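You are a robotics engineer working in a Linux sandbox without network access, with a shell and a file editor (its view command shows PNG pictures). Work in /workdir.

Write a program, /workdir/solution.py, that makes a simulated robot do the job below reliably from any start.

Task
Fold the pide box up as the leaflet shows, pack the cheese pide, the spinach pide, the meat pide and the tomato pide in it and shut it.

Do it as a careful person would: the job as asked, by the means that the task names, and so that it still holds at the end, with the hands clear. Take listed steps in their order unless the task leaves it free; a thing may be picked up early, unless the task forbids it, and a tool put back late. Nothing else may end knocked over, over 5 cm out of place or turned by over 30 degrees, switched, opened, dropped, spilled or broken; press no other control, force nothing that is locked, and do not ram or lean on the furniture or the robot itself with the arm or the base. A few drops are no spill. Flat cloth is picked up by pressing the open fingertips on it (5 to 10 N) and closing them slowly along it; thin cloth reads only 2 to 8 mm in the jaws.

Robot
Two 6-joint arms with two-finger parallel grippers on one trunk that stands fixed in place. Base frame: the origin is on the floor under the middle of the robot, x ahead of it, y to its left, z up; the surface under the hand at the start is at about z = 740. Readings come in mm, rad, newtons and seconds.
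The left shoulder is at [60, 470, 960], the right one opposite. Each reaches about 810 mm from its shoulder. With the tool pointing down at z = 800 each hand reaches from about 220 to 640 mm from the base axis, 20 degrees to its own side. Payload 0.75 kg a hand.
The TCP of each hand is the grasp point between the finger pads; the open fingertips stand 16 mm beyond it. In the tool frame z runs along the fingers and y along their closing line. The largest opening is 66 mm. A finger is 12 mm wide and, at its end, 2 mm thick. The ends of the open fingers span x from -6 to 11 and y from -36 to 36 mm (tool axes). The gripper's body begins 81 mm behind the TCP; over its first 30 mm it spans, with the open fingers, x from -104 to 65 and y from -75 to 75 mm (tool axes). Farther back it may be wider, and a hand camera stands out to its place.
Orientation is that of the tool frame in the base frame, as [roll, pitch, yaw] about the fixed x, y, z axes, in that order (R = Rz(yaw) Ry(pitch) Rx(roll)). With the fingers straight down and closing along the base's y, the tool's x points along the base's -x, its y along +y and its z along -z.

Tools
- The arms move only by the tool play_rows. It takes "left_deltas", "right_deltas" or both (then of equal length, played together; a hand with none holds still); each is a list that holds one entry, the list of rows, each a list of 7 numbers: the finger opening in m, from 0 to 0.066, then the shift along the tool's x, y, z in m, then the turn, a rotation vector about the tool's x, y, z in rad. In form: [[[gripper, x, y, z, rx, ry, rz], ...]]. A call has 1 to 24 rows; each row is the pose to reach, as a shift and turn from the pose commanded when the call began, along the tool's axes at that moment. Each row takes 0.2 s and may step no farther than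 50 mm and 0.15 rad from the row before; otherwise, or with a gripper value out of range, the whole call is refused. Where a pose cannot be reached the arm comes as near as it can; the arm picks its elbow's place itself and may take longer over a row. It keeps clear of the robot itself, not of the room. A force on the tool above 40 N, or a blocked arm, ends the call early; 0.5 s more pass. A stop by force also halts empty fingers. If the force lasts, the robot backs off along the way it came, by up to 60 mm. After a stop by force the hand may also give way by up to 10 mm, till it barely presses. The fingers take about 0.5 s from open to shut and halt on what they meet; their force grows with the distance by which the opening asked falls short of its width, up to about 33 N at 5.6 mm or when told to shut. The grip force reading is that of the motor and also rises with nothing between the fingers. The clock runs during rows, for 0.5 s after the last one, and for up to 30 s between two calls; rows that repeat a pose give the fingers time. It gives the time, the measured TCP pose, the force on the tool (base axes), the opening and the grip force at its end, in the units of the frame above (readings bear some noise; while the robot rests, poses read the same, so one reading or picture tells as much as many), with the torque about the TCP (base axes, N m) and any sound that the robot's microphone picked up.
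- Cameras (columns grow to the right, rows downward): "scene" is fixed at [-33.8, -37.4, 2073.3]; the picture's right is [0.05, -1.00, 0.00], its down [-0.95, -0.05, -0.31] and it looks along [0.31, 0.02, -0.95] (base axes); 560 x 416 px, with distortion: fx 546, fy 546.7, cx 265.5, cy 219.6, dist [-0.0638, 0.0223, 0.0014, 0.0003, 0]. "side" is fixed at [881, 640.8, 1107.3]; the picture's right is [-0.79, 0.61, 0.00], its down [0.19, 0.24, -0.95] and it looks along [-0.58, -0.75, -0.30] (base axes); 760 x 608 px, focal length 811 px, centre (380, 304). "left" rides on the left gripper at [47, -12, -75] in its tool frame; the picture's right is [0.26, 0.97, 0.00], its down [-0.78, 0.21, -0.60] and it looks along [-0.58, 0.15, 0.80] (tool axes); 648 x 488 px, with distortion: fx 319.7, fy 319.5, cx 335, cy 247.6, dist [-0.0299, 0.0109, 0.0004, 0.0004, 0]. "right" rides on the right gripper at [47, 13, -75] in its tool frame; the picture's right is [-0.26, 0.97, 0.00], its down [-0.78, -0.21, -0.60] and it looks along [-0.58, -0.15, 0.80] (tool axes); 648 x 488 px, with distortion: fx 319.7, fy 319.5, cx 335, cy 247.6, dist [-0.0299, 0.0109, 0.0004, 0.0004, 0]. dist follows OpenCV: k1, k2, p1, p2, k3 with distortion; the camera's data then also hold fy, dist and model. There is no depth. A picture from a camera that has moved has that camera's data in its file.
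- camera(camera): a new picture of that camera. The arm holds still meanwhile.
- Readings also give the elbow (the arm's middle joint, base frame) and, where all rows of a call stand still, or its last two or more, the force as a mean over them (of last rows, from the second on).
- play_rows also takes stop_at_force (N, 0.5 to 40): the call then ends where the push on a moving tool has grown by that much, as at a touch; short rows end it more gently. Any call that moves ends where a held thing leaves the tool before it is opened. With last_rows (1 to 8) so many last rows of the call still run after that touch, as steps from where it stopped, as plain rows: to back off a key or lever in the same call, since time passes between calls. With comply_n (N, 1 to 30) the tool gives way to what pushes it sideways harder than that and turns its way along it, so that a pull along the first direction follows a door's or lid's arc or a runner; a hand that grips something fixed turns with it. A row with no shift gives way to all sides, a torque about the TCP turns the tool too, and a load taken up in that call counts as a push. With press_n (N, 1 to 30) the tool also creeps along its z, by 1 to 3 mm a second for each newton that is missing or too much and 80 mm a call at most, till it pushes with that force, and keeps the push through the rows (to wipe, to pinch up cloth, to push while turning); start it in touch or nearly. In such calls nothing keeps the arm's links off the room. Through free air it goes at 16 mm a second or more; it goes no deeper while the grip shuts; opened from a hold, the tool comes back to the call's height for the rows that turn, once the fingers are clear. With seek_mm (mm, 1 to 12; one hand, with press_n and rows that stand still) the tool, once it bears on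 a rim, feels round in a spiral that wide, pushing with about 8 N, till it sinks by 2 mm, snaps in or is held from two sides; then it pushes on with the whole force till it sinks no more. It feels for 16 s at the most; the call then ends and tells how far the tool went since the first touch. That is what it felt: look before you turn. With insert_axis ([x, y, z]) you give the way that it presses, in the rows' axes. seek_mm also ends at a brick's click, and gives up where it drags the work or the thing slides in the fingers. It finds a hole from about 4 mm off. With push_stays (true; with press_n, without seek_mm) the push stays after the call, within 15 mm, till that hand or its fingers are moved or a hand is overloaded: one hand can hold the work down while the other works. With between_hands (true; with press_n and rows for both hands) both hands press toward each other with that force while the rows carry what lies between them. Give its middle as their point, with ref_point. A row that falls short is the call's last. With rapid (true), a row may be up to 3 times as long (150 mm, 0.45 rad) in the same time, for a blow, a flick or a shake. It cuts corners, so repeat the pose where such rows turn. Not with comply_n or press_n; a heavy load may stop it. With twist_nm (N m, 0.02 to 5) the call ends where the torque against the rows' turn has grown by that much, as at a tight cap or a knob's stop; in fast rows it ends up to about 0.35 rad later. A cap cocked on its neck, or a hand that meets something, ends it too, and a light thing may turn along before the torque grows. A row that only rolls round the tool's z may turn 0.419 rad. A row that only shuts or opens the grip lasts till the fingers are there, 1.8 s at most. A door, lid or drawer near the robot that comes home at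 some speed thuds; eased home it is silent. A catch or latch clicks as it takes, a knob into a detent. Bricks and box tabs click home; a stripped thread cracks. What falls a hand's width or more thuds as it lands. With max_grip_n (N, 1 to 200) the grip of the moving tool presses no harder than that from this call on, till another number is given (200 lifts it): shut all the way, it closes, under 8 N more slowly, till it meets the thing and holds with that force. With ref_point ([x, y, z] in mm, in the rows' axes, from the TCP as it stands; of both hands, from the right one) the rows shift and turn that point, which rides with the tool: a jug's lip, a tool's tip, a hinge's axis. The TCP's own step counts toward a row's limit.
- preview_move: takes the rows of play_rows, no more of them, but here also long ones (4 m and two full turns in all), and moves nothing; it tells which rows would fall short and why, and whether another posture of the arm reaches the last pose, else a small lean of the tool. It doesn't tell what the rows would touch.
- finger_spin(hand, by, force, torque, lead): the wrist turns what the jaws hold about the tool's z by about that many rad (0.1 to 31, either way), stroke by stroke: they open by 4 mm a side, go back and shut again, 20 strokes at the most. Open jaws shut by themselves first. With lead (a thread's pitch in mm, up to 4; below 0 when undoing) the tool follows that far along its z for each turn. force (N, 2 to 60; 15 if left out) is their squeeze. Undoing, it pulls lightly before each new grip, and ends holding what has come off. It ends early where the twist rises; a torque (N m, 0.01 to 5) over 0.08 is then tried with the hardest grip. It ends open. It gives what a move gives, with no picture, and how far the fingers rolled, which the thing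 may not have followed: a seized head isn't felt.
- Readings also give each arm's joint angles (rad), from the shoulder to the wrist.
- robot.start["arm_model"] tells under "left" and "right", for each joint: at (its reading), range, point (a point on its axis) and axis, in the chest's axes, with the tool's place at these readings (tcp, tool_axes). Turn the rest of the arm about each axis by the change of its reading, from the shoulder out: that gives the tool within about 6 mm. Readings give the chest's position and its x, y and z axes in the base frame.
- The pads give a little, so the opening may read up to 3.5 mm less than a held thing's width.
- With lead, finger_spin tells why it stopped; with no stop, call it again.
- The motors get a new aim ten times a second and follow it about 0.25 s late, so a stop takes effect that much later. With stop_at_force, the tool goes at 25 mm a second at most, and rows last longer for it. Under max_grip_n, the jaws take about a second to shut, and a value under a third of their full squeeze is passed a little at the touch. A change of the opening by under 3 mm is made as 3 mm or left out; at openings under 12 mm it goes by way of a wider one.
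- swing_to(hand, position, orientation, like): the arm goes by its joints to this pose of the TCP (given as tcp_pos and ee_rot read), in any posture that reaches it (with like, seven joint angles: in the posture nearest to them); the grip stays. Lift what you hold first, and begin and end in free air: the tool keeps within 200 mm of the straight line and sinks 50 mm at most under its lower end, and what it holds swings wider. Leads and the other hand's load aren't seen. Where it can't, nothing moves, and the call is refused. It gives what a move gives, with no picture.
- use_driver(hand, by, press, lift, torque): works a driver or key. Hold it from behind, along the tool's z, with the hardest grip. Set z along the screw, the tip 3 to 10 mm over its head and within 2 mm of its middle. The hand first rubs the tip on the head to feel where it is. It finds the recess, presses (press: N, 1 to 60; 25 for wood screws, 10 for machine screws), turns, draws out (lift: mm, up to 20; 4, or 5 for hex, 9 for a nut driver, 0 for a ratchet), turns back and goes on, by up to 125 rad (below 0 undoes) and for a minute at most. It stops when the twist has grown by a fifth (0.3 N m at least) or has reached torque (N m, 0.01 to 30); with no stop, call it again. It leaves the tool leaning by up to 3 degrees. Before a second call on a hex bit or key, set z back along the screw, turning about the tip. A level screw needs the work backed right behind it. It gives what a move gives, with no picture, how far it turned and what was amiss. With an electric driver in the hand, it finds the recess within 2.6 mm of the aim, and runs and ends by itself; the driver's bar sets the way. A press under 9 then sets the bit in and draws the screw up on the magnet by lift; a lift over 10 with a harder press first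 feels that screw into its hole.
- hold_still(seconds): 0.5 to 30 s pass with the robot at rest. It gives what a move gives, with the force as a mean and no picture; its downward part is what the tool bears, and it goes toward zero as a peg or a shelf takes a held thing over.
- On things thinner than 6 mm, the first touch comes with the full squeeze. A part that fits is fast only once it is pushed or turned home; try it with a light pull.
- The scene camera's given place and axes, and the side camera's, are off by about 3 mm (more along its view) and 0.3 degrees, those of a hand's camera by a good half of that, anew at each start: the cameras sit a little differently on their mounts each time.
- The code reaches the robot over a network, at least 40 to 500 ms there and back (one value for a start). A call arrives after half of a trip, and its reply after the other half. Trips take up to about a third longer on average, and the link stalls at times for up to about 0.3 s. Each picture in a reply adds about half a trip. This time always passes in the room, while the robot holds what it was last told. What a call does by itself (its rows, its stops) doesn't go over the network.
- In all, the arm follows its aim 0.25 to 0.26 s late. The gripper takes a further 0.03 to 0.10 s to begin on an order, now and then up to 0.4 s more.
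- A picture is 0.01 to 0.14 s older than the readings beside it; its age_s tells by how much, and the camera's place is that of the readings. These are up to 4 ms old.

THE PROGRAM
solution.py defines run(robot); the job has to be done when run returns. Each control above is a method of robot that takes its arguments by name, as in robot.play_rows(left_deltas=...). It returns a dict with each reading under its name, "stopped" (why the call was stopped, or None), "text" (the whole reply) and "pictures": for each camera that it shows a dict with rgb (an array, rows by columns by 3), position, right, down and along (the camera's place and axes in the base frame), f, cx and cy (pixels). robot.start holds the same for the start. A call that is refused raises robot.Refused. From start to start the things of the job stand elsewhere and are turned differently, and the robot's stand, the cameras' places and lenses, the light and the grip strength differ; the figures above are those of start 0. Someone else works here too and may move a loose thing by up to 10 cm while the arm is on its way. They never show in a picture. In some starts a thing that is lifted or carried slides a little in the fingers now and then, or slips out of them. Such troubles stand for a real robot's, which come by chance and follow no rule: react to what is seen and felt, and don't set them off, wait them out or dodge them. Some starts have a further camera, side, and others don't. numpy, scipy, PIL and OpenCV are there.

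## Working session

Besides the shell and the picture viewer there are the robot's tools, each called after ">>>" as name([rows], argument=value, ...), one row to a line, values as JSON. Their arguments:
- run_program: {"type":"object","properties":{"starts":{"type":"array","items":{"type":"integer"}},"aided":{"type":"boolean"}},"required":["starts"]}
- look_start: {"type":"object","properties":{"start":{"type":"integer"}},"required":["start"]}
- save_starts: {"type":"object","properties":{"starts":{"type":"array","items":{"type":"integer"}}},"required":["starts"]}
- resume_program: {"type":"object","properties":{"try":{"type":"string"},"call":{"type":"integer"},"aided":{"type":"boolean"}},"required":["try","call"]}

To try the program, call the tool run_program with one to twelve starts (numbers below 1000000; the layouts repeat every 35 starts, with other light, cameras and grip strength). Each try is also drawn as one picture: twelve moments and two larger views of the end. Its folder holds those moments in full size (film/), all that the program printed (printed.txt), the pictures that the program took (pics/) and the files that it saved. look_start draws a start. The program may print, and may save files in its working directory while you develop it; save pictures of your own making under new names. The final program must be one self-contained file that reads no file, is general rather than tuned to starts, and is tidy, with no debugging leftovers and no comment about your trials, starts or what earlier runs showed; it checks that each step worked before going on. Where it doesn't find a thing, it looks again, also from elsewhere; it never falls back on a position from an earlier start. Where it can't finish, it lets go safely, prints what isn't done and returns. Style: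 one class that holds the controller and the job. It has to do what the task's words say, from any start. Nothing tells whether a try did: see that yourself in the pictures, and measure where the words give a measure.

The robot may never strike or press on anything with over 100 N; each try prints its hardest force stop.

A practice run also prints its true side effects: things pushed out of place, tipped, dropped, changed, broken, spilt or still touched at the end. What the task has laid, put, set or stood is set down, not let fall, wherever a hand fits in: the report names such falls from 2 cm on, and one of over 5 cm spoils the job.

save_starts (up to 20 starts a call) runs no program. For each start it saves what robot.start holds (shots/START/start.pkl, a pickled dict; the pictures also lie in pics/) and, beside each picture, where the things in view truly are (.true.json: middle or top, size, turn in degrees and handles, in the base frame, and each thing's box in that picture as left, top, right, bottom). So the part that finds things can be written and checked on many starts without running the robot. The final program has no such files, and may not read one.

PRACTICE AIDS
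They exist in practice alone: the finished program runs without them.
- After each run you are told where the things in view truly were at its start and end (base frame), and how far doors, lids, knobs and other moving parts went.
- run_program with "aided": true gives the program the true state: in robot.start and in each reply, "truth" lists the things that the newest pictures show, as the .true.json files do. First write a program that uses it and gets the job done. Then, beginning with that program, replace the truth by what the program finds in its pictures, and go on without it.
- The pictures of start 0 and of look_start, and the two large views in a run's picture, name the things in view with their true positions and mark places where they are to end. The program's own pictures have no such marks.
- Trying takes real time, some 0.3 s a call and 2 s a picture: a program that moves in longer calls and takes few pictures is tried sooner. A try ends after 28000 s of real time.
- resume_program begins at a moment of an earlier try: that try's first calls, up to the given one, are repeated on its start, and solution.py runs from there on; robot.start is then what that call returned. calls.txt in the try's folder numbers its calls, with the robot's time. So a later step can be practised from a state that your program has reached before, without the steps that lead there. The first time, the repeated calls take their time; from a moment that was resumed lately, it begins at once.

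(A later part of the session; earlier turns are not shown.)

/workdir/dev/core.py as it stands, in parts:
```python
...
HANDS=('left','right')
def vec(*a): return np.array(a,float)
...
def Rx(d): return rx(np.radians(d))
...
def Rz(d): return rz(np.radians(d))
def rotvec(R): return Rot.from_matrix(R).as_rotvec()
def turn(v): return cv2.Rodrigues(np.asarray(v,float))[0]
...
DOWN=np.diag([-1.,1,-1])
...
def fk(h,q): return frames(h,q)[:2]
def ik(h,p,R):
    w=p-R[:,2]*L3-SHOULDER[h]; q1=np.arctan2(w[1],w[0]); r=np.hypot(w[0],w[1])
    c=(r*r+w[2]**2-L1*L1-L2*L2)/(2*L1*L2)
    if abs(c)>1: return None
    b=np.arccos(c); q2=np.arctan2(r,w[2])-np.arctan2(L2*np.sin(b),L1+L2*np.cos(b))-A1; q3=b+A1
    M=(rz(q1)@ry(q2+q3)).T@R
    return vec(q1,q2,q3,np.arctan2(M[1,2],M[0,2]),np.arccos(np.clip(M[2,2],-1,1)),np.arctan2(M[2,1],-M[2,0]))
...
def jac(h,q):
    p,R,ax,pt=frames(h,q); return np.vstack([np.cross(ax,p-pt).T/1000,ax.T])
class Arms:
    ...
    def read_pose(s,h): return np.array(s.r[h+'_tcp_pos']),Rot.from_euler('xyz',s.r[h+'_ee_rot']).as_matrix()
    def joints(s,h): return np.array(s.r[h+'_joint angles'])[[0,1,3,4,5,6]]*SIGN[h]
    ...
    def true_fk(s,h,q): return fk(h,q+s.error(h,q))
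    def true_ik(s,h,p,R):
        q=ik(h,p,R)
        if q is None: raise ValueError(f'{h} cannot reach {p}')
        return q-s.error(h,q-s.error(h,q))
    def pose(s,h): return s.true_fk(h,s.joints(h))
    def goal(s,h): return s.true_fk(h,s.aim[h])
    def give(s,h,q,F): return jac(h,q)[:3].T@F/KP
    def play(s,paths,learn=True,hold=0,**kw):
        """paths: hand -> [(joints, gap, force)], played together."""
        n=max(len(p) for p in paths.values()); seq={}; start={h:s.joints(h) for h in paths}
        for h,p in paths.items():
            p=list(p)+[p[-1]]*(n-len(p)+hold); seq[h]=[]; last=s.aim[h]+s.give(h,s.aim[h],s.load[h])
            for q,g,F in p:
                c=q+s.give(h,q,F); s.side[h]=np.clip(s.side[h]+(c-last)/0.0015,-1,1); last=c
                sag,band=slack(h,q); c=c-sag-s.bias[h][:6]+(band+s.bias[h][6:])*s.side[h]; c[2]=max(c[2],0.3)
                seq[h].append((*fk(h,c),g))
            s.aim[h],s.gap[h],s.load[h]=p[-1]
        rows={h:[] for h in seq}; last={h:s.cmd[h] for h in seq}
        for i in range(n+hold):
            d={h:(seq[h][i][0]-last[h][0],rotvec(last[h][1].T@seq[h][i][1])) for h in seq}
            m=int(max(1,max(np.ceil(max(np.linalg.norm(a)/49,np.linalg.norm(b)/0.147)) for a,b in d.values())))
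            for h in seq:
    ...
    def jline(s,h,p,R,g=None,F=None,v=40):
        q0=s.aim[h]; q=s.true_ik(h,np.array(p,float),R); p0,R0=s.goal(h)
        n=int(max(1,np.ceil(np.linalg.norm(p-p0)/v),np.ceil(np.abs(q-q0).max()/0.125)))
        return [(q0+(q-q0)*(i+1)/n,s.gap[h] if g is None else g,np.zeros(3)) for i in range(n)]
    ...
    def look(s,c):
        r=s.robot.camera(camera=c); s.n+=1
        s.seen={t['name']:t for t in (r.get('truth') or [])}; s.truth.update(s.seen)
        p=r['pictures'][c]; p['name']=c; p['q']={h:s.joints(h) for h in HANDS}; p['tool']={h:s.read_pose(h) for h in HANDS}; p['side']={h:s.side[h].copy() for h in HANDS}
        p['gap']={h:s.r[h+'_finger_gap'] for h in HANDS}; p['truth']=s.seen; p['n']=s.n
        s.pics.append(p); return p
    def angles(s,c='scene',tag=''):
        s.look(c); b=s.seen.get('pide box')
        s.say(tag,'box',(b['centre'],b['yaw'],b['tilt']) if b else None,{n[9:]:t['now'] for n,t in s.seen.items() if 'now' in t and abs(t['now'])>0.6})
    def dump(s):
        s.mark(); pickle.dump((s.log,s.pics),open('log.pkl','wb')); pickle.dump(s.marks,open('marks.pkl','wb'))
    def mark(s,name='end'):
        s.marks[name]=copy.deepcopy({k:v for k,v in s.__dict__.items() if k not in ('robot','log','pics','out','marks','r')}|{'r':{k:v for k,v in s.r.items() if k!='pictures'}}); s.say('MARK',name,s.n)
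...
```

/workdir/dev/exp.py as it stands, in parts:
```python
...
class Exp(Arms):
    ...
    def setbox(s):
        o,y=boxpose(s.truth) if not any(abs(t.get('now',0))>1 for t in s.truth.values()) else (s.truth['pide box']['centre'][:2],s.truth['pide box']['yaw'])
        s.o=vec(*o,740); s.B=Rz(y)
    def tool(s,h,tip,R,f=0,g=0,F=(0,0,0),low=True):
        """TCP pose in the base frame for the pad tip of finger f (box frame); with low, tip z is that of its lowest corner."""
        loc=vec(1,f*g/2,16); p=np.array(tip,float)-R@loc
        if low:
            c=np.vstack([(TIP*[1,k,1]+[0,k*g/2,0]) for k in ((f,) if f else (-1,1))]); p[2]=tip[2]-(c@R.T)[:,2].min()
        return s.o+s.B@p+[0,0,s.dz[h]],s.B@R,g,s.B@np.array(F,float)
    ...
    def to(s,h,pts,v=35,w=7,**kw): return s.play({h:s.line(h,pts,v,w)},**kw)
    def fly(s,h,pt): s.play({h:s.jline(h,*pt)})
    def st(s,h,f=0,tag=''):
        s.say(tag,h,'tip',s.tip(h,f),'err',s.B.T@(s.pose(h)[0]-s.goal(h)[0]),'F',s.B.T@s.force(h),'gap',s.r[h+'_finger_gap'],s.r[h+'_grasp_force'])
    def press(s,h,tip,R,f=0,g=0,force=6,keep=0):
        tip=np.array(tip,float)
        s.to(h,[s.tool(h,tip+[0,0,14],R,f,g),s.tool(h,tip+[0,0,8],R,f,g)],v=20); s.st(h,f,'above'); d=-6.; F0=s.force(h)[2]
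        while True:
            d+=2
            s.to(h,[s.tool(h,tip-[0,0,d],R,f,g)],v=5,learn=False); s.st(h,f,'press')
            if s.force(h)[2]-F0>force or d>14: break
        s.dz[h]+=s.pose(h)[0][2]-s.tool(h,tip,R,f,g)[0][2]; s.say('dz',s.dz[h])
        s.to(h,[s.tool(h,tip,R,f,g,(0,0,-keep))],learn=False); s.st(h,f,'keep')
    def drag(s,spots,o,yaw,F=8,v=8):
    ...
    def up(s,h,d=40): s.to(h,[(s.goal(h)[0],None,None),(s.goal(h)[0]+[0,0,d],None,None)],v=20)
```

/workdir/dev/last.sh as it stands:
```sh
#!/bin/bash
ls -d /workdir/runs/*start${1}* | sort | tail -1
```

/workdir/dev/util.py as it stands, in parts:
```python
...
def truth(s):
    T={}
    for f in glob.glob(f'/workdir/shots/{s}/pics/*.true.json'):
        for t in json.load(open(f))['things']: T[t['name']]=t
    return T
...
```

>>> resume_program(try="015_start25", call=17, aided=true)

```text
start 25: the program ran to its end; ended at 58 s after 31 calls; force stops 0; side effects: pide box is still touched; picture: runs/016_start25/film.png
truly, at the start (base frame, mm): pide box middle [354.0, -22.0, 741.0], turned 13.0 degrees; cheese pide middle [562.0, -204.0, 763.0], turned 90.0 degrees; pide box inside top [353.0, -21.0, 743.0], turned 13.0 degrees; spinach pide middle [569.0, -50.0, 762.0], turned 85.0 degrees; meat pide middle [576.0, 103.0, 762.0], turned 89.0 degrees; tomato pide middle [584.0, 257.0, 763.0], turned 84.0 degrees; pide box wall top middle [385.0, -157.0, 741.0], turned to -0.0 degrees (shut 90.0, open 0.0); pide box inner wall middle [392.0, -183.0, 741.0], turned to -0.0 degrees (shut 90.0, open 0.0); pide box front wall middle [379.0, -130.0, 741.0], turned to -0.0 degrees (shut 90.0, open 0.0); pide box left front ear middle [248.0, -163.0, 741.0],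 turned to -0.0 degrees (shut 90.0, open 0.0); pide box right front ear middle [511.0, -101.0, 741.0], turned to -0.0 degrees (shut 90.0, open 0.0); pide box left side middle [222.0, -53.0, 741.0], turned to 0.0 degrees (shut 90.0, open 0.0); pide box back wall middle [328.0, 86.0, 741.0], turned to -0.0 degrees (shut 90.0, open 0.0); pide box right side middle [486.0, 9.0, 741.0], turned to 0.0 degrees (shut 90.0, open 0.0); pide box lid middle [304.0, 188.0, 741.0], turned to 0.0 degrees (shut 90.0, open 0.0); pide box right back ear middle [460.0, 116.0, 741.0], turned to 0.0 degrees (shut 90.0, open 0.0)
truly, at the end (base frame, mm): pide box middle [322.0, 37.0, 741.0], turned 9.0 degrees; cheese pide middle [562.0, -204.0, 763.0], turned 90.0 degrees; pide box inside top [322.0, 39.0, 743.0], turned 9.0 degrees; spinach pide middle [569.0, -50.0, 762.0], turned 85.0 degrees; meat pide middle [576.0, 103.0, 762.0], turned 89.0 degrees; tomato pide middle [584.0, 257.0, 763.0], turned 84.0 degrees; pide box right side middle [457.0, 57.0, 742.0], turned to 0.1 degrees (shut 90.0, open 0.0); pide box front wall middle [339.0, -73.0, 741.0], turned to 0.0 degrees (shut 90.0, open 0.0); pide box right back ear middle [440.0, 166.0, 742.0], turned to 0.2 degrees (shut 90.0, open 0.0); pide box left side middle [188.0, 17.0, 742.0], turned to 0.2 degrees (shut 90.0, open 0.0); pide box wall top middle [343.0, -100.0, 742.0], turned to 0.0 degrees (shut 90.0, open 0.0); pide box back wall middle [306.0, 147.0, 741.0], turned to 0.0 degrees (shut 90.0, open 0.0); pide box left front ear middle [205.0, -94.0, 742.0], turned to 0.0 degrees (shut 90.0, open 0.0); pide box inner wall middle [347.0, -126.0, 742.0], turned to -0.0 degrees (shut 90.0, open 0.0); pide board middle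 [573.0, 26.0, 746.0], turned 87.0 degrees; pide box right front ear middle [473.0, -54.0, 742.0], turned to 0.1 degrees (shut 90.0, open 0.0)
truly, parts that move: pide box wall top turns from 90 (shut) to 0 (open) degrees: -0 at the start, -0 to -0 on the way, 0 at the end; pide box inner wall turns from 90 (shut) to 0 (open) degrees: -0 at the start, -0 to -0 on the way, -0 at the end; pide box front wall turns from 90 (shut) to 0 (open) degrees: -0 at the start, -0 to -0 on the way, 0 at the end; pide box left front ear turns from 90 (shut) to 0 (open) degrees: -0 at the start, -0 to -0 on the way, 0 at the end; pide box right front ear turns from 90 (shut) to 0 (open) degrees: -0 at the start, -0 to 0.1 on the way, 0.1 at the end; pide box left side turns from 90 (shut) to 0 (open) degrees: 0 at the start, 0 to 0.2 on the way, 0.2 at the end; pide box back wall turns from 90 (shut) to 0 (open) degrees: -0 at the start, -0 to -0 on the way, 0 at the end; pide box right side turns from 90 (shut) to 0 (open) degrees: 0 at the start, 0 to 11.2 on the way, 0.1 at the end
```

```bash
cd /workdir; cat $(dev/last.sh)/out.txt
```

```text
[19 28s] above right tip [-29.19  -8.75  11.48] err [0.74 1.2  0.48] F [-0.66 -0.89 -0.61] gap 9.4 0.0
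[20 29s] press right tip [-28.62  -7.82   9.3 ] err [1.27 2.07 2.31] F [-0.24  0.66 -0.72] gap 9.4 0.0
[21 30s] press right tip [-27.94  -6.72   8.77] err [1.9  3.09 3.78] F [ 0.74  2.09 -0.72] gap 9.4 0.0
[22 31s] press right tip [-28.62  -7.82   5.49] err [1.27 2.07 2.5 ] F [-0.16  0.79 -0.63] gap 9.4 0.0
[23 32s] press right tip [-28.63  -7.82   3.86] err [1.26 2.06 2.87] F [-0.74  0.01 -0.53] gap 9.4 0.1
[24 33s] press right tip [-28.86  -8.2    2.77] err [1.05 1.72 3.77] F [-4.37 -5.37  3.76] gap 9.2 0.1
[24 33s] dz -3.0264719869988994
[25 34s] keep right tip [-28.79  -8.08   3.26] err [1.12 1.83 0.27] F [ 8.26 11.43 21.01] gap 9.2 0.1
[26 34s]  box ([320.0, 40.0, 741.0], 7.0, 0) {}
[27 38s]  left tip [164.94  41.32  77.95] err [-1.1   1.17 -2.22] F [-6.16  6.22 -0.04] gap 50.1 0.1
[28 40s] above left tip [167.18  40.59   7.5 ] err [ 1.2   0.57 -0.6 ] F [ 2.13 -2.13  0.57] gap 50.1 0.1
[29 41s] press left tip [166.8   41.07   2.94] err [ 0.84  1.01 -1.14] F [ 0.26  0.13 -0.82] gap 50.1 0.1
[30 42s] press left tip [166.54  41.39   1.23] err [ 0.59  1.31 -0.83] F [ 0.94  0.21 -0.33] gap 50.1 0.2
[31 43s] press left tip [166.74  41.08   1.24] err [0.86 1.02 1.14] F [0.08 0.82 5.4 ] gap 49.9 0.0
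[31 43s] dz 2.6135388797858923
[32 44s] keep left tip [166.76  41.38  -0.46] err [ 0.87  1.31 -0.58] F [ 3.54 -4.31 10.03] gap 49.9 0.1
[32 44s] MARK down 32
[34 45s]  left tip [161.66  40.74  -0.08] err [ 1.8   0.72 -0.27] F [ 8.69 -6.97  0.46] gap 50.4 0.2
[35 47s]  left tip [156.12  39.23   0.15] err [-4.27 -0.81  0.25] F [10.2  -0.07 10.22] gap 51.8 3.8
[35 47s]  right tip [-27.26 -10.12   3.55] err [1.41 0.95 0.55] F [-4.92  1.14  8.09] gap 10.3 2.0
[36 47s]  box ([319.0, 39.0, 741.0], 7.0, 0) {}
[37 48s]  left tip [154.91  38.89   2.73] err [-4.9  -1.28 -1.18] F [ 6.59  1.15 -1.73] gap 51.3 2.9
[38 48s]  box ([319.0, 39.0, 741.0], 7.0, 0) {'right side': 5.2}
[39 50s]  left tip [155.43  39.4    6.09] err [-4.3  -0.78 -2.04] F [13.97 -4.8  -2.42] gap 52.0 4.2
[40 50s]  box ([319.0, 39.0, 741.0], 7.0, 0) {'right side': 7.1}
[41 52s]  left tip [153.49  42.22   9.26] err [-4.12  1.96 -7.  ] F [13.92 -3.48 -2.65] gap 52.0 4.3
[42 52s]  box ([318.0, 39.0, 742.0], 8.0, 0) {'right side': 11.2}
[43 54s]  left tip [131.74  35.66  17.99] err [-18.88  -4.13  -9.26] F [ 4.1  -4.89 -0.39] gap 50.1 0.1
[44 54s]  box ([322.0, 37.0, 741.0], 9.0, 0) {}
[45 56s]  left tip [125.58  36.95  24.6 ] err [-16.66  -3.02 -12.19] F [ 5.81 -6.64 -1.28] gap 50.1 0.0
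[46 56s]  box ([322.0, 37.0, 741.0], 9.0, 0) {}
[47 58s]  left tip [148.8   36.5   50.76] err [-2.9  -3.4   2.71] F [-6.4   6.3  -1.61] gap 50.1 0.1
[48 58s]  box ([322.0, 37.0, 741.0], 9.0, 0) {}
[48 58s] MARK end 48
```

```bash
cd /workdir; cat >> dev/exp.py <<'E'
    def pin(s,h,panel,ang,xy,R,g,F=(0,0,0),z=0):
        """TCP at a point of a panel, orientation given in the panel's flat frame."""
        t,M=place(panel,ang); return s.o+s.B@(t+M@vec(*xy,1.45+z))+[0,0,s.dz[h]],s.B@M@R,g,s.B@np.array(F,float)
HINGE={'right side':(None,111.5,0,(0,-1,0)),'left side':(None,-111.5,0,(0,1,0)),
 'right front ear':('right side',0,-83.1,(-1,0,0)),'left front ear':('left side',0,-83.1,(-1,0,0)),
 'right back ear':('right side',0,83.3,(1,0,0)),'left back ear':('left side',0,83.3,(1,0,0)),
 'front wall':(None,0,-86.5,(-1,0,0)),'wall top':('front wall',0,-134.4,(-1,0,0)),'inner wall':('wall top',0,-141.2,(-1,0,0)),
 'back wall':(None,0,86.7,(1,0,0)),'lid':('back wall',0,134.7,(1,0,0)),'lid flap':('lid',0,297.7,(1,0,0)),
 'right lid wing':('lid',107,0,(0,-1,0)),'left lid wing':('lid',-107,0,(0,1,0))}
def place(n,ang):
    if n is None: return np.zeros(3),np.eye(3)
    par,x,y,ax=HINGE[n]; t,M=place(par,ang); R=turn(np.radians(ang.get(n,0))*vec(*ax)); c=vec(x,y,1.45)
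    return t+M@(c-R@c),M@R
def at(n,ang,x,y,z=0):
    t,M=place(n,ang); return t+M@vec(x,y,1.45+z)
E
cat > solution.py <<'E'
import sys; sys.path.insert(0,'/workdir/dev')
from exp import *
def run(robot):
    a=Exp(robot,resume=('015_start25','dragged'))
    try:
        L,Rr='left','right'
        a.up(Rr,60)
        R=Rx(28)@DOWN; g=40; f=-1; X=131
        a.fly(Rr,a.tool(Rr,[X,-150,90],R,f,g))
        H=([70,30,3],Rx(-25)@Rz(-90)@DOWN,0,10)
        a.fly(L,a.tool(L,[70,30,60],*H[1:])); a.press(L,*H,force=4,keep=20); a.angles('scene'); a.setbox()
        a.press(Rr,[X,-150,0],R,f,g,force=4,keep=1); a.mark('down'); a.look(Rr)
        E='right front ear'
        def arc(al,F,r=59.5,dz=0):
            c,s=np.cos(np.radians(al)),np.sin(np.radians(al)); return a.tool(Rr,[X,-83.1-r*c-1.5*s,1.45+r*s-1.5*c],R,f,g,(0,F*c,-F*s-dz))
        a.to(Rr,[arc(0,2,dz=2),arc(0,10,dz=2)],v=3,learn=False); a.st(Rr,f)
        a.to(Rr,[arc(al,8) for al in (8,20,32,45)],v=15,learn=False); a.st(Rr,f); a.angles(Rr)
        a.to(Rr,[arc(45,0),arc(45,0,r=72)],v=6,learn=False); a.st(Rr,f); a.angles(Rr)
        if a.truth['pide box '+E]['now']<15: return
        a.to(Rr,[arc(10,0,r=72),arc(10,0,r=40),arc(30,0,r=40),arc(60,0,r=40)],v=10,learn=False); a.st(Rr,f); a.angles(Rr)
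        a.to(Rr,[arc(30,0,r=40)],v=10,learn=False); a.angles(Rr); a.setbox(); a.mark('ear')
        be=a.truth['pide box '+E]['now']; T=Rx(90)@DOWN
        P=lambda al,g,F=(0,0,0): a.pin(Rr,E,{E:be,'right side':al},(140,-120),T,g,F)
        a.to(Rr,[P(0,30)],v=10); a.to(Rr,[P(0,0)],hold=3,learn=False); a.st(Rr); a.angles(Rr)
        for al in (10,20,35,50):
            a.to(Rr,[P(al,0)],v=10,w=5,learn=False); a.st(Rr); a.angles(Rr)
        a.to(Rr,[P(50,40)],hold=2,learn=False); a.st(Rr); a.angles(Rr); a.angles('side')
    finally: a.dump()
E
```

```text
(no output)
```

>>> resume_program(try="015_start25", call=17, aided=true)

```text
start 25: the program ran to its end; ended at 54 s after 23 calls; force stops 0; side effects: pide box is still touched; picture: runs/017_start25/film.png
truly, at the start (base frame, mm): pide box middle [354.0, -22.0, 741.0], turned 13.0 degrees; cheese pide middle [562.0, -204.0, 763.0], turned 90.0 degrees; pide box inside top [353.0, -21.0, 743.0], turned 13.0 degrees; spinach pide middle [569.0, -50.0, 762.0], turned 85.0 degrees; meat pide middle [576.0, 103.0, 762.0], turned 89.0 degrees; tomato pide middle [584.0, 257.0, 763.0], turned 84.0 degrees; pide box wall top middle [385.0, -157.0, 741.0], turned to -0.0 degrees (shut 90.0, open 0.0); pide box inner wall middle [392.0, -183.0, 741.0], turned to -0.0 degrees (shut 90.0, open 0.0); pide box front wall middle [379.0, -130.0, 741.0], turned to -0.0 degrees (shut 90.0, open 0.0); pide box left front ear middle [248.0, -163.0, 741.0], turned to -0.0 degrees (shut 90.0, open 0.0); pide box right front ear middle [511.0, -101.0, 741.0], turned to -0.0 degrees (shut 90.0, open 0.0); pide box left side middle [222.0, -53.0, 741.0], turned to 0.0 degrees (shut 90.0, open 0.0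); pide box back wall middle [328.0, 86.0, 741.0], turned to -0.0 degrees (shut 90.0, open 0.0); pide box right side middle [486.0, 9.0, 741.0], turned to 0.0 degrees (shut 90.0, open 0.0); pide box lid middle [304.0, 188.0, 741.0], turned to 0.0 degrees (shut 90.0, open 0.0); pide box right back ear middle [460.0, 116.0, 741.0], turned to 0.0 degrees (shut 90.0, open 0.0)
truly, at the end (base frame, mm): pide box middle [320.0, 40.0, 741.0], turned 7.0 degrees; cheese pide middle [562.0, -204.0, 763.0], turned 90.0 degrees; pide box inside top [320.0, 41.0, 743.0], turned 7.0 degrees; spinach pide middle [569.0, -50.0, 762.0], turned 85.0 degrees; meat pide middle [576.0, 103.0, 762.0], turned 89.0 degrees; tomato pide middle [584.0, 257.0, 763.0], turned 84.0 degrees; pide box right side middle [455.0, 57.0, 742.0], turned to 0.2 degrees (shut 90.0, open 0.0); pide box right front ear middle [469.0, -55.0, 743.0], turned to 2.3 degrees (shut 90.0, open 0.0); pide box right back ear middle [441.0, 166.0, 742.0], turned to 0.2 degrees (shut 90.0, open 0.0); pide box back wall middle [306.0, 150.0, 741.0], turned to 0.1 degrees (shut 90.0, open 0.0); pide box front wall middle [334.0, -70.0, 742.0], turned to 0.0 degrees (shut 90.0, open 0.0); pide box wall top middle [338.0, -97.0, 742.0], turned to 0.0 degrees (shut 90.0, open 0.0); pide box inner wall middle [341.0, -124.0, 742.0], turned to -0.0 degrees (shut 90.0, open 0.0); pide board middle [573.0, 26.0, 746.0], turned 87.0 degrees; pide box right lid wing middle [417.0, 273.0, 742.0], turned to 0.2 degrees (shut 90.0, open 0.0); pide box lid middle [293.0, 254.0, 742.0], turned to -0.1 degrees (shut 90.0, open 0.0)
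truly, parts that move: pide box wall top turns from 90 (shut) to 0 (open) degrees: -0 at the start, -0 to -0 on the way, 0 at the end; pide box inner wall turns from 90 (shut) to 0 (open) degrees: -0 at the start, -0 to -0 on the way, -0 at the end; pide box front wall turns from 90 (shut) to 0 (open) degrees: -0 at the start, -0 to -0 on the way, 0 at the end; pide box left front ear turns from 90 (shut) to 0 (open) degrees: -0 at the start, -0 to -0 on the way, 0 at the end; pide box right front ear turns from 90 (shut) to 0 (open) degrees: -0 at the start, -0 to 2.3 on the way, 2.3 at the end; pide box left side turns from 90 (shut) to 0 (open) degrees: 0 at the start, 0 to 0.2 on the way, 0.2 at the end; pide box back wall turns from 90 (shut) to 0 (open) degrees: -0 at the start, -0 to 0.1 on the way, 0.1 at the end; pide box right side turns from 90 (shut) to 0 (open) degrees: 0 at the start, 0 to 0.2 on the way, 0.2 at the end
```

```bash
cd /workdir; cat $(dev/last.sh)/out.txt
```

```text
[21 34s] above left tip [68.16 29.53 11.44] err [-1.82 -0.48 -1.67] F [ 1.25 -1.58  0.13] gap 10.1 0.0
[22 35s] press left tip [68.17 29.64  7.86] err [-1.81 -0.38 -1.25] F [-0.63 -0.32  0.01] gap 10.1 0.0
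[23 36s] press left tip [67.98 29.62  6.98] err [-2.   -0.39 -0.13] F [-1.37  2.24  0.57] gap 10.1 0.1
[24 37s] press left tip [67.97 29.63  6.23] err [-2.   -0.39  1.13] F [-2.78  1.33  3.44] gap 10.1 0.5
[25 38s] press left tip [68.79 28.38  6.81] err [-1.24 -1.55  3.67] F [-2.07  2.31  5.58] gap 10.3 0.7
[25 38s] dz 3.148910793430332
[26 39s] keep left tip [69.11 28.56  5.06] err [-0.94 -1.38 -0.08] F [ 7.3  -9.11 18.49] gap 10.3 0.6
[27 39s]  box ([320.0, 39.0, 741.0], 7.0, 0) {}
[28 41s] above right tip [ 131.97 -150.28    9.08] err [ 1.   -0.03  0.48] F [-2.64 -0.43 -0.3 ] gap 40.5 0.0
[29 42s] press right tip [ 133.59 -149.22    7.39] err [2.44 0.92 2.85] F [ 0.81  0.92 -0.87] gap 40.5 0.1
[30 43s] press right tip [ 133.49 -149.27    5.33] err [2.32 0.87 2.78] F [ 0.16  1.56 -0.11] gap 40.5 0.0
[31 44s] press right tip [ 133.32 -149.25    3.81] err [2.18 0.88 3.26] F [-0.17  0.22 -0.42] gap 40.5 0.1
[32 45s] press right tip [ 133.37 -149.15    1.81] err [2.24 0.97 3.27] F [-0.74 -0.08  0.53] gap 40.5 0.3
[33 46s] press right tip [ 133.39 -149.23    1.26] err [2.26 0.89 4.73] F [-2.55 -1.68  3.89] gap 40.5 0.5
[33 46s] dz -2.0744467296382254
[34 47s] keep right tip [ 130.27 -149.83    1.15] err [-0.72  0.26  0.49] F [ 5.29  2.44 -1.49] gap 40.2 0.0
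[34 47s] MARK down 34
[36 49s]  right tip [ 129.97 -144.87    2.01] err [-0.91 -1.26  1.89] F [ -2.11 -10.7    0.2 ] gap 42.3 4.5
[37 51s]  right tip [ 122.07 -120.32   35.77] err [-8.66  6.14 -7.29] F [-1.57 -1.55 -0.67] gap 40.5 0.1
[38 51s]  box ([320.0, 40.0, 741.0], 7.0, 0) {'right front ear': 2.3}
[39 53s]  right tip [ 130.6  -134.51   51.34] err [-0.46  0.77 -0.54] F [ 3.19  1.23 -0.91] gap 40.5 0.1
[40 53s]  box ([320.0, 40.0, 741.0], 7.0, 0) {'right front ear': 2.3}
[40 53s] MARK end 40
```

```bash
cd /workdir; cat > dev/jl.py <<'E'
import pickle,sys
sys.path.insert(0,'/workdir/dev')
from core import *
np.set_printoptions(precision=1,suppress=True,linewidth=200)
d=pickle.load(open(f'{sys.argv[1]}/log.pkl','rb'))[0]; prev={}
I=lambda v:' '.join(f'{x:4.0f}' for x in v)
for h,aim,q,side,bias,W,l,c in d:
    if h[0] in sys.argv[2]:
        print(h[0],'dq',I((aim-prev.get(h,aim))*1000),'|e',I((q-aim)*1000),'|q-c',I((q-c)*1000),'|tau',jac(h,q).T@W,'side',side[:3],'b',I(bias[[1,2,7,8]]*1000),int(l))
    prev[h]=aim
E
python3 dev/jl.py runs/017_start25 r; python3 dev/jl.py runs/015_start25 r
```

```text
r dq    0    0    0    0    0    0 |e    2   -6    9   -2   -7   -0 |q-c   -1   35   21   -1  -10   -3 |tau [0.3 0.7 0.6 0.1 0.1 0. ] side [ 1. -1. -1.] b    7    4   -2   -0 1
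r dq -485 -111  168  531 -229  760 |e   -2    2    4    4   -3   -6 |q-c    1   41   -2    1    5   -8 |tau [-0.9  0.2 -1.5 -0.  -1.1 -0. ] side [-1. -1.  1.] b    8    2   -4    1 1
r dq   16  161   -2   69 -135 -110 |e   -1    3   -9   -4    8    3 |q-c   -3    4    3   -7   16    6 |tau [ 0.5  0.1  1.4 -0.2  1.1 -0. ] side [ 1.  1. -1.] b    9    3   -4    0 1
r dq    0    8   -1    4   -6   -6 |e   -1   -0  -10   -1    5   -1 |q-c   -3   -0    1   -4   15    3 |tau [-0.  -0.2  0.3 -0.1  0.4 -0. ] side [ 1.  1. -1.] b    7    4   -4   -1 0
r dq    0    4   -0    2   -3   -3 |e   -1   -0   -9   -1    5   -2 |q-c   -3   -0    2   -4   15    2 |tau [ 0.5 -0.6  0.2  0.   0.5 -0.1] side [ 1.  1. -1.] b    7    4   -4   -1 0
r dq   -0    4   -1    2   -3   -3 |e   -1   -1   -9   -1    6   -1 |q-c   -3   -1    2   -4   16    3 |tau [-0.  -0.2  0.6 -0.1  0.6  0. ] side [ 1.  1. -1.] b    7    4   -4   -1 0
r dq    0    4   -1    2   -3   -3 |e   -1   -2   -8    1    5   -1 |q-c   -3   -2    3   -3   15    3 |tau [ 0.  -0.7  0.5 -0.1  0.7 -0. ] side [ 1.  1. -1.] b    7    4   -4   -1 0
r dq   -0    4   -1    2   -3   -3 |e   -1   -5   -8   -1    7    1 |q-c   -3   -5    4   -5   17    5 |tau [-0.1 -2.1  0.3 -0.1  1.   0. ] side [ 1.  1. -1.] b    7    4   -4   -1 0
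r dq    0  -10    1   -5    7    7 |e    1   -2    2    0    1   -0 |q-c   -1   35    2    3   -1   -3 |tau [-0.8  0.2 -1.6  0.1 -1.3  0. ] side [ 1.  -1.   0.5] b    7    4   -4   -1 0
r dq   13   11  -22   -7    3   21 |e   -2   -6    6    0    5    2 |q-c  -30   29   20  -21    9   -1 |tau [-4.3  2.   2.7 -1.6  0.7 -0. ] side [ 1.  -0.8 -1. ] b    7    4   -4   -1 0
r dq   27  -56  -52  -54   78  103 |e   15   10    8   12   -3   -3 |q-c   -2   39   17    7   -5   -6 |tau [-0.2  1.5  1.1 -0.3  0.2  0. ] side [ 1. -1. -1.] b    7    4   -4   -1 0
r dq  -15  -30   26    0   10  -11 |e    1    1    1    1   -2   -3 |q-c    4   40   -2    3   -3    1 |tau [-0.4  0.5 -1.2  0.1 -1.2 -0. ] side [-1. -1.  1.] b    7    4   -4   -1 0
r dq    0    0    0    0    0    0 |e    1    9   -5   -6   13    3 |q-c   -2   -3    4   -4   19    5 |tau [ 0.5  0.3  1.6  0.2  1.2 -0. ] side [ 1.  1. -1.] b    0    0    0    0 1
r dq    0  152   58    0 -210    0 |e    3    2    3   -6   -2    3 |q-c   -0   -3   -2   -5    5    5 |tau [ 0.2 -0.9 -0.4  0.1  0.1 -0. ] side [1. 1. 1.] b    5    4   -2    1 1
r dq    0    8    0   -0   -8   -0 |e    3    3    2   -6    2    3 |q-c   -0    0   -1   -5    9    6 |tau [-0.3 -0.4 -0.  -0.1  0.3 -0. ] side [1. 1. 1.] b    7    4   -2   -0 0
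r dq    0    4    0    0   -4    0 |e    3    2    2   -6    3    3 |q-c   -0   -1   -1   -5   10    6 |tau [ 0.1 -1.  -0.5  0.   0.1 -0. ] side [1. 1. 1.] b    7    4   -2   -0 0
r dq    0    4   -0   -0   -4    0 |e    3    4    2   -6    2    3 |q-c   -0    1   -1   -5    9    6 |tau [-0.4  0.   0.4 -0.1  0.4 -0. ] side [1. 1. 1.] b    7    4   -2   -0 0
r dq    0    4   -0    0   -4    0 |e    3    0    2   -6    6    3 |q-c   -0   -3   -1   -5   12    6 |tau [-0.5 -3.  -0.6 -0.2  0.8 -0. ] side [1. 1. 1.] b    7    4   -2   -0 0
r dq    0    2   -0    0   -2    0 |e    1   -1    4   -2    3   -3 |q-c   -2  -19   -5   -2   10   -0 |tau [-0.3 -9.1 -3.5 -0.2  0.8 -0. ] side [1. 1. 1.] b    7    4   -2   -0 0
r dq  159   99 -202   -0  103  338 |e  -16   -6   15  -18   -5   -2 |q-c  -19  -25   20  -18   -8   -5 |tau [-2.4 -4.1  0.2 -0.8  1.8  0. ] side [ 1.  1. -1.] b    7    4   -2   -0 0
r dq  -45  -23   47    0  -24  -99 |e   12   -3    6    7   -4    2 |q-c   15   10   -9    7    2    5 |tau [ 2.2 -4.7 -3.9  0.7 -1.2 -0. ] side [-1. -1.  1.] b    7    4   -2   -0 1
```

```bash
cd /workdir; cat > solution.py <<'E'
import sys; sys.path.insert(0,'/workdir/dev')
from exp import *
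def run(robot):
    a=Exp(robot); D=[]
    a.play({'right':a.jline('right',vec(440,-110,830),Rx(25)@DOWN,40),'left':a.jline('left',vec(340,150,830),DOWN,40)})
    c0={h:ik(h,*a.cmd[h]) for h in HANDS}
    def step(d,n=1):
        A={}
        for h in HANDS:
            p0,R0=a.cmd[h]; q0=ik(h,p0,R0); q1=c0[h]+d/1000; rows=[]
            for t in np.arange(1,n+1)/n:
                p,R=fk(h,q0+(q1-q0)*t); rows.append([0.04,*(R0.T@(p-p0)/1000),*rotvec(R0.T@R)])
            A[h+'_deltas']=[rows]; a.cmd[h]=(p,R)
        a.r=robot.play_rows(**A)
        D.append((d.copy(),[(ik(h,*a.read_pose(h))-c0[h])*1000 for h in HANDS],[jac(h,a.joints(h)).T@np.r_[a.r[h+'_wrist_force'],a.r[h+'_torque']] for h in HANDS]))
    d=np.zeros(6)
    for j,amp in ((2,20),(1,40),(4,15)):
        for v in list(range(0,amp+1,5))+list(range(amp-5,-amp-1,-5))+[-amp+25]*1+[-amp,amp,0]:
            d[j]=v; step(d)
    for v in (30,0,0):
        d[2]=v; step(d)
    for v in (100,0,-100,0):
        d[1]=v; step(d,5)
    for v in (-15,-15,):
        d[2]=v; d[1]+=80; step(d,4)
    pickle.dump(D,open('id.pkl','wb'))
E
cat > /tmp/id.py <<'E'
import pickle,sys,numpy as np
I=lambda v:' '.join(f'{x:5.1f}' for x in v)
for d,q,t in pickle.load(open(sys.argv[1]+'/id.pkl','rb')):
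    k=[1,2,4]; print(d[k].astype(int),'L',I((q[0]-d)[k]),'|',I(t[0][k]),' R',I((q[1]-d)[k]),'|',I(t[1][k]))
E
```

```text
(no output)
```

>>> run_program(starts=[25], aided=true)

```text
start 25: the program ran to its end; ended at 75 s after 70 calls; force stops 0; side effects: pide box front is still touched; pide box lid is still touched; picture: runs/018_start25/film.png
truly, at the start (base frame, mm): pide box middle [354.0, -22.0, 741.0], turned 13.0 degrees; cheese pide middle [562.0, -204.0, 763.0], turned 90.0 degrees; pide box inside top [353.0, -21.0, 743.0], turned 13.0 degrees; spinach pide middle [569.0, -50.0, 762.0], turned 85.0 degrees; meat pide middle [576.0, 103.0, 762.0], turned 89.0 degrees; tomato pide middle [584.0, 257.0, 763.0], turned 84.0 degrees; pide box wall top middle [385.0, -157.0, 741.0], turned to -0.0 degrees (shut 90.0, open 0.0); pide box inner wall middle [392.0, -183.0, 741.0], turned to -0.0 degrees (shut 90.0, open 0.0); pide box front wall middle [379.0, -130.0, 741.0], turned to -0.0 degrees (shut 90.0, open 0.0); pide box left front ear middle [248.0, -163.0, 741.0], turned to -0.0 degrees (shut 90.0, open 0.0); pide box right front ear middle [511.0, -101.0, 741.0], turned to -0.0 degrees (shut 90.0, open 0.0); pide box left side middle [222.0, -53.0, 741.0], turned to 0.0 degrees (shut 90.0, open 0.0); pide box back wall middle [328.0, 86.0, 741.0], turned to -0.0 degrees (shut 90.0, open 0.0); pide box right side middle [486.0, 9.0, 741.0], turned to 0.0 degrees (shut 90.0, open 0.0); pide box lid middle [304.0, 188.0, 741.0], turned to 0.0 degrees (shut 90.0, open 0.0); pide box right back ear middle [460.0, 116.0, 741.0], turned to 0.0 degrees (shut 90.0, open 0.0)
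truly, at the end (base frame, mm): pide box middle [354.0, -22.0, 742.0], turned 13.0 degrees; cheese pide middle [562.0, -204.0, 763.0], turned 90.0 degrees; pide box inside top [353.0, -21.0, 743.0], turned 13.0 degrees; spinach pide middle [569.0, -50.0, 762.0], turned 85.0 degrees; meat pide middle [576.0, 103.0, 762.0], turned 89.0 degrees; tomato pide middle [584.0, 257.0, 763.0], turned 84.0 degrees; pide box lid middle [304.0, 188.0, 741.0], turned to 0.0 degrees (shut 90.0, open 0.0); pide box front wall middle [379.0, -130.0, 741.0], turned to -0.1 degrees (shut 90.0, open 0.0); pide box wall top middle [385.0, -157.0, 741.0], turned to 0.5 degrees (shut 90.0, open 0.0); pide box inner wall middle [392.0, -183.0, 742.0], turned to 0.0 degrees (shut 90.0, open 0.0); pide box back wall middle [328.0, 86.0, 742.0], turned to -0.0 degrees (shut 90.0, open 0.0); pide box right front ear middle [511.0, -101.0, 741.0], turned to 0.0 degrees (shut 90.0, open 0.0); pide box right lid wing middle [426.0, 220.0, 742.0], turned to 0.0 degrees (shut 90.0, open 0.0); pide box lid flap middle [281.0, 287.0, 742.0], turned to 0.0 degrees (shut 90.0, open 0.0); pide box left lid wing middle [181.0, 163.0, 742.0], turned to 0.0 degrees (shut 90.0, open 0.0); pide box right side middle [486.0, 9.0, 741.0], turned to 0.0 degrees (shut 90.0, open 0.0)
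truly, parts that move: pide box wall top turns from 90 (shut) to 0 (open) degrees: -0 at the start, -0 to 0.5 on the way, 0.5 at the end; pide box inner wall turns from 90 (shut) to 0 (open) degrees: -0 at the start, -0 to -0 on the way, 0 at the end; pide box front wall turns from 90 (shut) to 0 (open) degrees: -0 at the start, -0.1 to -0 on the way, -0.1 at the end; pide box left front ear turns from 90 (shut) to 0 (open) degrees: -0 at the start, -0 to -0 on the way, -0 at the end; pide box right front ear turns from 90 (shut) to 0 (open) degrees: -0 at the start, -0 to -0 on the way, 0 at the end; pide box left side turns from 90 (shut) to 0 (open) degrees: 0 at the start, 0 to 0 on the way, 0 at the end; pide box back wall turns from 90 (shut) to 0 (open) degrees: -0 at the start, -0 to -0 on the way, -0 at the end; pide box right side turns from 90 (shut) to 0 (open) degrees: 0 at the start, 0 to 0 on the way, 0 at the end
```

```bash
cd /workdir; python3 /tmp/id.py $(dev/last.sh)
```

```text
[0 0 0] L  -7.1  -1.3   4.0 |  -0.6  -0.5   0.0  R  -5.1  -2.4   3.4 |  -1.0  -0.7  -0.1
[0 5 0] L  -8.2  -1.4   1.4 |  -1.3  -1.0  -0.1  R  -4.7  -0.5  -2.2 |  -0.8  -0.5  -0.1
[ 0 10  0] L  -7.5   3.6  -2.1 |  -0.9  -1.1  -0.3  R  -1.9  -3.7   1.2 |  -0.8  -0.8  -0.3
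[ 0 15  0] L  -7.0  -0.1  -2.3 |  -0.8  -0.8  -0.3  R  -0.9  -1.3  -0.2 |  -1.1  -1.1  -0.2
[ 0 20  0] L  -7.5   4.0  -5.2 |  -0.3  -0.3  -0.1  R   0.1  -4.1   5.4 |  -0.3   0.3   0.2
[ 0 15  0] L  -7.0   9.2  -3.1 |  -0.1   0.8   0.5  R   0.5   1.6   5.8 |  -0.7  -0.5  -0.1
[ 0 10  0] L  -5.8  12.7  -2.2 |  -0.1   0.5   0.4  R   1.3   4.9   9.1 |   1.2   2.1   0.9
[0 5 0] L  -5.2  16.5  -2.8 |   0.2   1.2   0.7  R   2.3   8.8   5.9 |   0.0   0.9   0.6
[0 0 0] L  -4.6  15.0  -3.6 |   0.3   0.6   0.3  R   1.2   8.7   6.4 |   0.5   1.8   1.0
[ 0 -5  0] L  -5.5  13.6  -3.0 |   0.3   1.8   1.0  R   1.5   8.6   5.6 |   0.3   1.6   1.0
[  0 -10   0] L  -4.2  14.2   0.3 |   0.5   1.8   0.9  R   1.2   6.8   5.5 |   0.0   1.4   0.9
[  0 -15   0] L  -4.6  20.2  -3.8 |   0.4   1.1   0.7  R   0.9   5.9   5.1 |   0.3   1.7   0.9
[  0 -20   0] L  -4.4  18.3  -2.9 |   0.5   1.4   0.8  R   1.5   9.9   4.2 |  -0.1   1.4   1.0
[0 5 0] L  -3.4   1.6  -2.6 |  -1.2  -0.9  -0.0  R   1.4  -5.4   3.6 |  -1.0  -1.3  -0.5
[  0 -20   0] L  -3.0  20.6  -4.5 |   0.7   1.6   0.8  R   2.1  12.1   6.3 |   0.6   1.8   0.9
[ 0 20  0] L  -3.4   2.3  -3.5 |  -0.7  -1.1  -0.4  R   1.7  -2.1  -0.3 |  -0.5  -0.8  -0.2
[0 0 0] L  -3.4  19.2  -3.7 |   0.4   1.5   0.8  R   2.5  14.2   2.5 |  -0.1   1.1   0.8
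[0 0 0] L  -3.6  17.6  -4.1 |   0.5   1.4   0.6  R   2.3  13.3   1.6 |   0.2   1.2   0.8
[5 0 0] L  -8.9  17.2  -5.6 |  -0.2   0.6   0.6  R  -2.7  12.9   0.8 |   0.3   1.7   1.0
[10  0  0] L  -9.4  16.2  -4.8 |   0.2   1.5   0.9  R  -4.9  10.7   1.9 |  -0.4   0.6   0.6
[15  0  0] L -13.5  16.2  -5.6 |   0.1   0.8   0.5  R   0.7   5.7   5.4 |   0.4   1.8   1.0
[20  0  0] L  -7.6  13.9  -2.4 |   0.3   1.4   0.7  R  -4.1   6.2   2.8 |  -0.7  -0.1   0.3
[25  0  0] L -10.3  13.9  -2.6 |   0.2   1.0   0.6  R  -2.2   5.3   3.8 |   0.2   1.2   0.7
[30  0  0] L -10.9  12.9  -3.4 |  -0.5   0.3   0.6  R  -2.7   4.9   0.2 |  -0.8   0.0   0.4
[35  0  0] L -14.3  14.9  -8.1 |  -0.2   0.1   0.2  R  -4.7   7.2  -2.9 |  -0.3   0.4   0.4
[40  0  0] L -10.8  12.7  -5.7 |  -0.4   0.5   0.5  R  -3.6   7.6  -3.4 |  -0.2   0.4   0.3
[35  0  0] L  -6.2  13.4  -4.5 |   0.2   1.4   0.8  R   2.1   5.7  -0.1 |   0.4   1.2   0.5
[30  0  0] L  -0.6  12.3  -3.2 |   0.2   0.8   0.4  R   6.7   6.0   1.4 |  -0.0   1.0   0.6
[25  0  0] L   5.0  11.3  -4.1 |  -0.4  -0.4  -0.0  R  12.9   3.9   2.8 |   0.1   0.5   0.4
[20  0  0] L  10.1  11.2  -3.9 |   0.8   1.1   0.4  R  17.9   3.0   2.8 |   0.3   0.1   0.1
[15  0  0] L  15.3  10.5  -1.6 |   0.1  -0.2  -0.1  R  22.8   2.5   3.6 |   1.1   1.3   0.4
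[10  0  0] L  19.7  10.9  -2.7 |   0.3   0.0  -0.1  R  26.9   3.1   2.9 |  -0.2  -0.8  -0.5
[5 0 0] L  24.4  10.8  -2.9 |   0.3  -0.8  -0.6  R  31.4   1.7   7.5 |   0.8   0.7   0.1
[0 0 0] L  28.4  11.5  -3.9 |   1.1   0.8  -0.0  R  36.2   1.3   6.3 |   1.1   0.3  -0.1
[-5  0  0] L  29.9  10.3  -3.6 |   0.1  -1.2  -0.8  R  37.8   1.4   5.9 |   1.6   0.5  -0.2
[-10   0   0] L  33.2  10.3  -2.8 |   0.6  -0.1  -0.4  R  35.9   0.4   2.9 |   0.5  -0.8  -0.6
[-15   0   0] L  31.6   9.8  -3.0 |   0.5  -0.5  -0.7  R  38.6  -0.1   3.4 |   0.8  -0.2  -0.3
[-20   0   0] L  29.7  11.6  -5.1 |   0.7  -0.5  -0.6  R  39.3  -0.5   4.8 |   1.4   0.7  -0.0
[-25   0   0] L  34.1  11.5  -4.3 |   1.3   0.5  -0.3  R  37.9  -1.5   6.3 |   0.9  -0.2  -0.3
[-30   0   0] L  34.2   9.9  -1.5 |   0.7   0.2  -0.3  R  38.0   0.7   3.6 |   1.0   0.2  -0.3
[-35   0   0] L  34.2   7.5   0.0 |   0.7  -0.0  -0.4  R  37.8  -1.8   6.2 |   0.6  -0.2  -0.3
[-40   0   0] L  34.4   8.3  -0.2 |   1.2   0.2  -0.4  R  37.4  -1.5   5.4 |   0.4  -0.3  -0.3
[-15   0   0] L   8.3   8.3  -0.3 |   0.1  -0.1  -0.0  R   8.8  -1.3   0.3 |  -0.2  -0.8  -0.3
[-40   0   0] L  31.0   8.1  -0.8 |   0.1  -1.1  -0.7  R  32.8  -0.2   5.6 |   0.2  -0.4  -0.3
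[40  0  0] L  -8.9   8.7  -1.1 |   0.2   0.9   0.5  R  -6.2  -2.5   5.7 |  -0.9  -0.6  -0.1
[0 0 0] L  32.8   7.8   1.3 |   0.7   0.2  -0.2  R  34.0   0.7  -0.3 |   0.1  -1.0  -0.8
[0 0 0] L  33.2   6.0   2.6 |   0.8  -0.0  -0.3  R  33.5  -0.3   1.5 |   0.2  -0.9  -0.7
[0 0 5] L  30.8   5.7  -4.1 |   0.5  -0.7  -0.8  R  32.8   0.9  -4.5 |   0.3  -1.0  -0.7
[ 0  0 10] L  28.9   5.6  -7.1 |   0.3  -0.9  -0.9  R  32.2   0.8  -5.1 |   0.1  -1.0  -0.8
[ 0  0 15] L  28.1   6.6  -6.5 |   0.5  -0.2  -0.5  R  31.5   1.3  -5.6 |   0.7  -0.1  -0.3
[ 0  0 10] L  27.8   5.8   1.1 |   0.4   0.1  -0.2  R  30.9   1.2   0.0 |   0.7  -0.2  -0.5
[0 0 5] L  27.5   5.6   6.2 |   0.9   0.1  -0.2  R  30.3   1.4   4.0 |   0.7  -0.4  -0.5
[0 0 0] L  26.6   5.4   2.8 |   0.3  -1.2  -0.8  R  29.7   2.2   7.9 |   0.7   0.5   0.1
[ 0  0 -5] L  25.9   5.7   7.0 |   0.7   0.2  -0.1  R  29.1   1.0   5.8 |   0.0  -0.4  -0.2
[  0   0 -10] L  25.7   5.6   3.3 |   0.5  -0.2  -0.3  R  28.6   1.2   9.3 |   0.6   0.2  -0.0
[  0   0 -15] L  26.2   4.2   8.3 |   0.5  -0.3  -0.3  R  29.0   0.2   4.3 |   0.7  -0.4  -0.5
[ 0  0 10] L  25.0   4.8 -10.8 |   0.3  -0.8  -0.7  R  27.5   2.0  -4.5 |   0.6  -0.0  -0.3
[  0   0 -15] L  24.4   5.9   9.0 |   0.7   0.2  -0.0  R  27.5   1.0  12.2 |   0.4   0.2   0.1
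[ 0  0 15] L  23.9   6.0  -5.9 |   0.8   0.6  -0.0  R  27.5   0.5  -3.7 |   0.4  -0.6  -0.6
[0 0 0] L  24.0   5.3  -0.7 |   0.1  -0.9  -0.5  R  27.1   1.0   6.7 |   0.8   0.1  -0.1
[ 0 30  0] L  23.4  -2.0  -1.6 |   0.2  -1.2  -0.9  R  27.8 -10.3   5.9 |  -0.2  -1.4  -0.8
[0 0 0] L  23.6  16.2  -1.5 |   1.1   0.7   0.1  R  26.6  11.6   3.5 |   0.9   0.9   0.3
[0 0 0] L  22.8  15.3  -2.0 |   0.7   0.7   0.2  R  25.8   8.4   2.7 |   0.7   0.9   0.3
[100   0   0] L -10.5  13.9  -6.0 |   0.1   0.9   0.7  R  -6.7   3.7   6.7 |   0.3   0.9   0.5
[0 0 0] L  33.8  13.5  -4.2 |   1.3   1.1   0.1  R  34.7   4.9   6.0 |   0.8  -0.1  -0.2
[-100    0    0] L  34.1  10.2  -1.6 |   1.1   0.3  -0.3  R  34.8   3.3   7.1 |   1.0  -0.1  -0.3
[0 0 0] L  -6.0   9.3  -1.2 |  -0.0   1.3   0.8  R  -5.1   2.1   2.7 |  -1.0  -0.4   0.1
[ 80 -15   0] L  -9.7  16.6  -3.1 |  -0.3   0.7   0.7  R  -6.1  14.4  -0.9 |   0.5   1.7   1.0
[160 -15   0] L -10.4  12.4  -3.5 |  -0.5   1.1   0.8  R -36.4   6.6   1.5 |  -7.1  -0.4   1.9
```

```bash
cd /workdir; python3 - <<'E'
s=open('dev/core.py').read()
s=s.replace("""p=list(p)+[p[-1]]*(n-len(p)+hold); seq[h]=[]; last=s.aim[h]+s.give(h,s.aim[h],s.load[h])""","""p=list(p)+[p[-1]]*(n-len(p)+hold); seq[h]=[]; last=s.aim[h]; s.side[h]=np.zeros(6)""")
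s=s.replace("""c=q+s.give(h,q,F); s.side[h]=np.clip(s.side[h]+(c-last)/0.0015,-1,1); last=c""","""give=s.give(h,q,F); c=q+give; step=np.clip((q-last)/0.002,-1,1)
                if step.any() or not s.side[h].any(): s.side[h]=step+(1-abs(step))*np.clip(give/0.008,-1,1)
                last=q""")
s=s.replace("def pose(s,h): return s.true_fk(h,s.joints(h))","def pose(s,h):\n        q=s.joints(h); p,R=s.true_fk(h,q); return p+s.read_pose(h)[0]-fk(h,q)[0],R")
open('dev/core.py','w').write(s)
s=open('dev/exp.py').read()
s=s.replace("        s.to(h,[s.tool(h,tip,R,f,g,(0,0,-keep))],learn=False); s.st(h,f,'keep')","        if keep: s.to(h,[s.tool(h,tip,R,f,g,(0,0,-keep))],learn=False); s.st(h,f,'keep')\n        else: s.aim[h]=s.true_ik(h,*s.tool(h,tip,R,f,g)[:2]); s.load[h]=vec(0,0,-6)")
s=s.replace("d=-6.; F0","d=-3.; F0").replace("d+=2\n","d+=3\n")
open('dev/exp.py','w').write(s)
s=open('solution.py').read()
E
cp runs/017_start25/solution.py solution.py; python3 - <<'E'
s=open('/workdir/solution.py').read()
s=s.replace("force=4,keep=1)","force=5)")
s=s.replace("""        a.to(Rr,[arc(0,2,dz=2),arc(0,10,dz=2)],v=3,learn=False); a.st(Rr,f)
        a.to(Rr,[arc(al,8) for al in (8,20,32,45)],v=15,learn=False)""","""        a.to(Rr,[arc(0,8,dz=7),arc(0,16,dz=6)],v=3,learn=False); a.st(Rr,f)
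        a.to(Rr,[arc(0,14,dz=k) for k in (4,2,0)]+[arc(2,13),arc(4,12)],v=3,learn=False); a.st(Rr,f); a.angles(Rr)
        a.to(Rr,[arc(al,10) for al in (8,20,32,45)],v=7,learn=False)""")
open('/workdir/solution.py','w').write(s)
E
```

```text
(no output)
```

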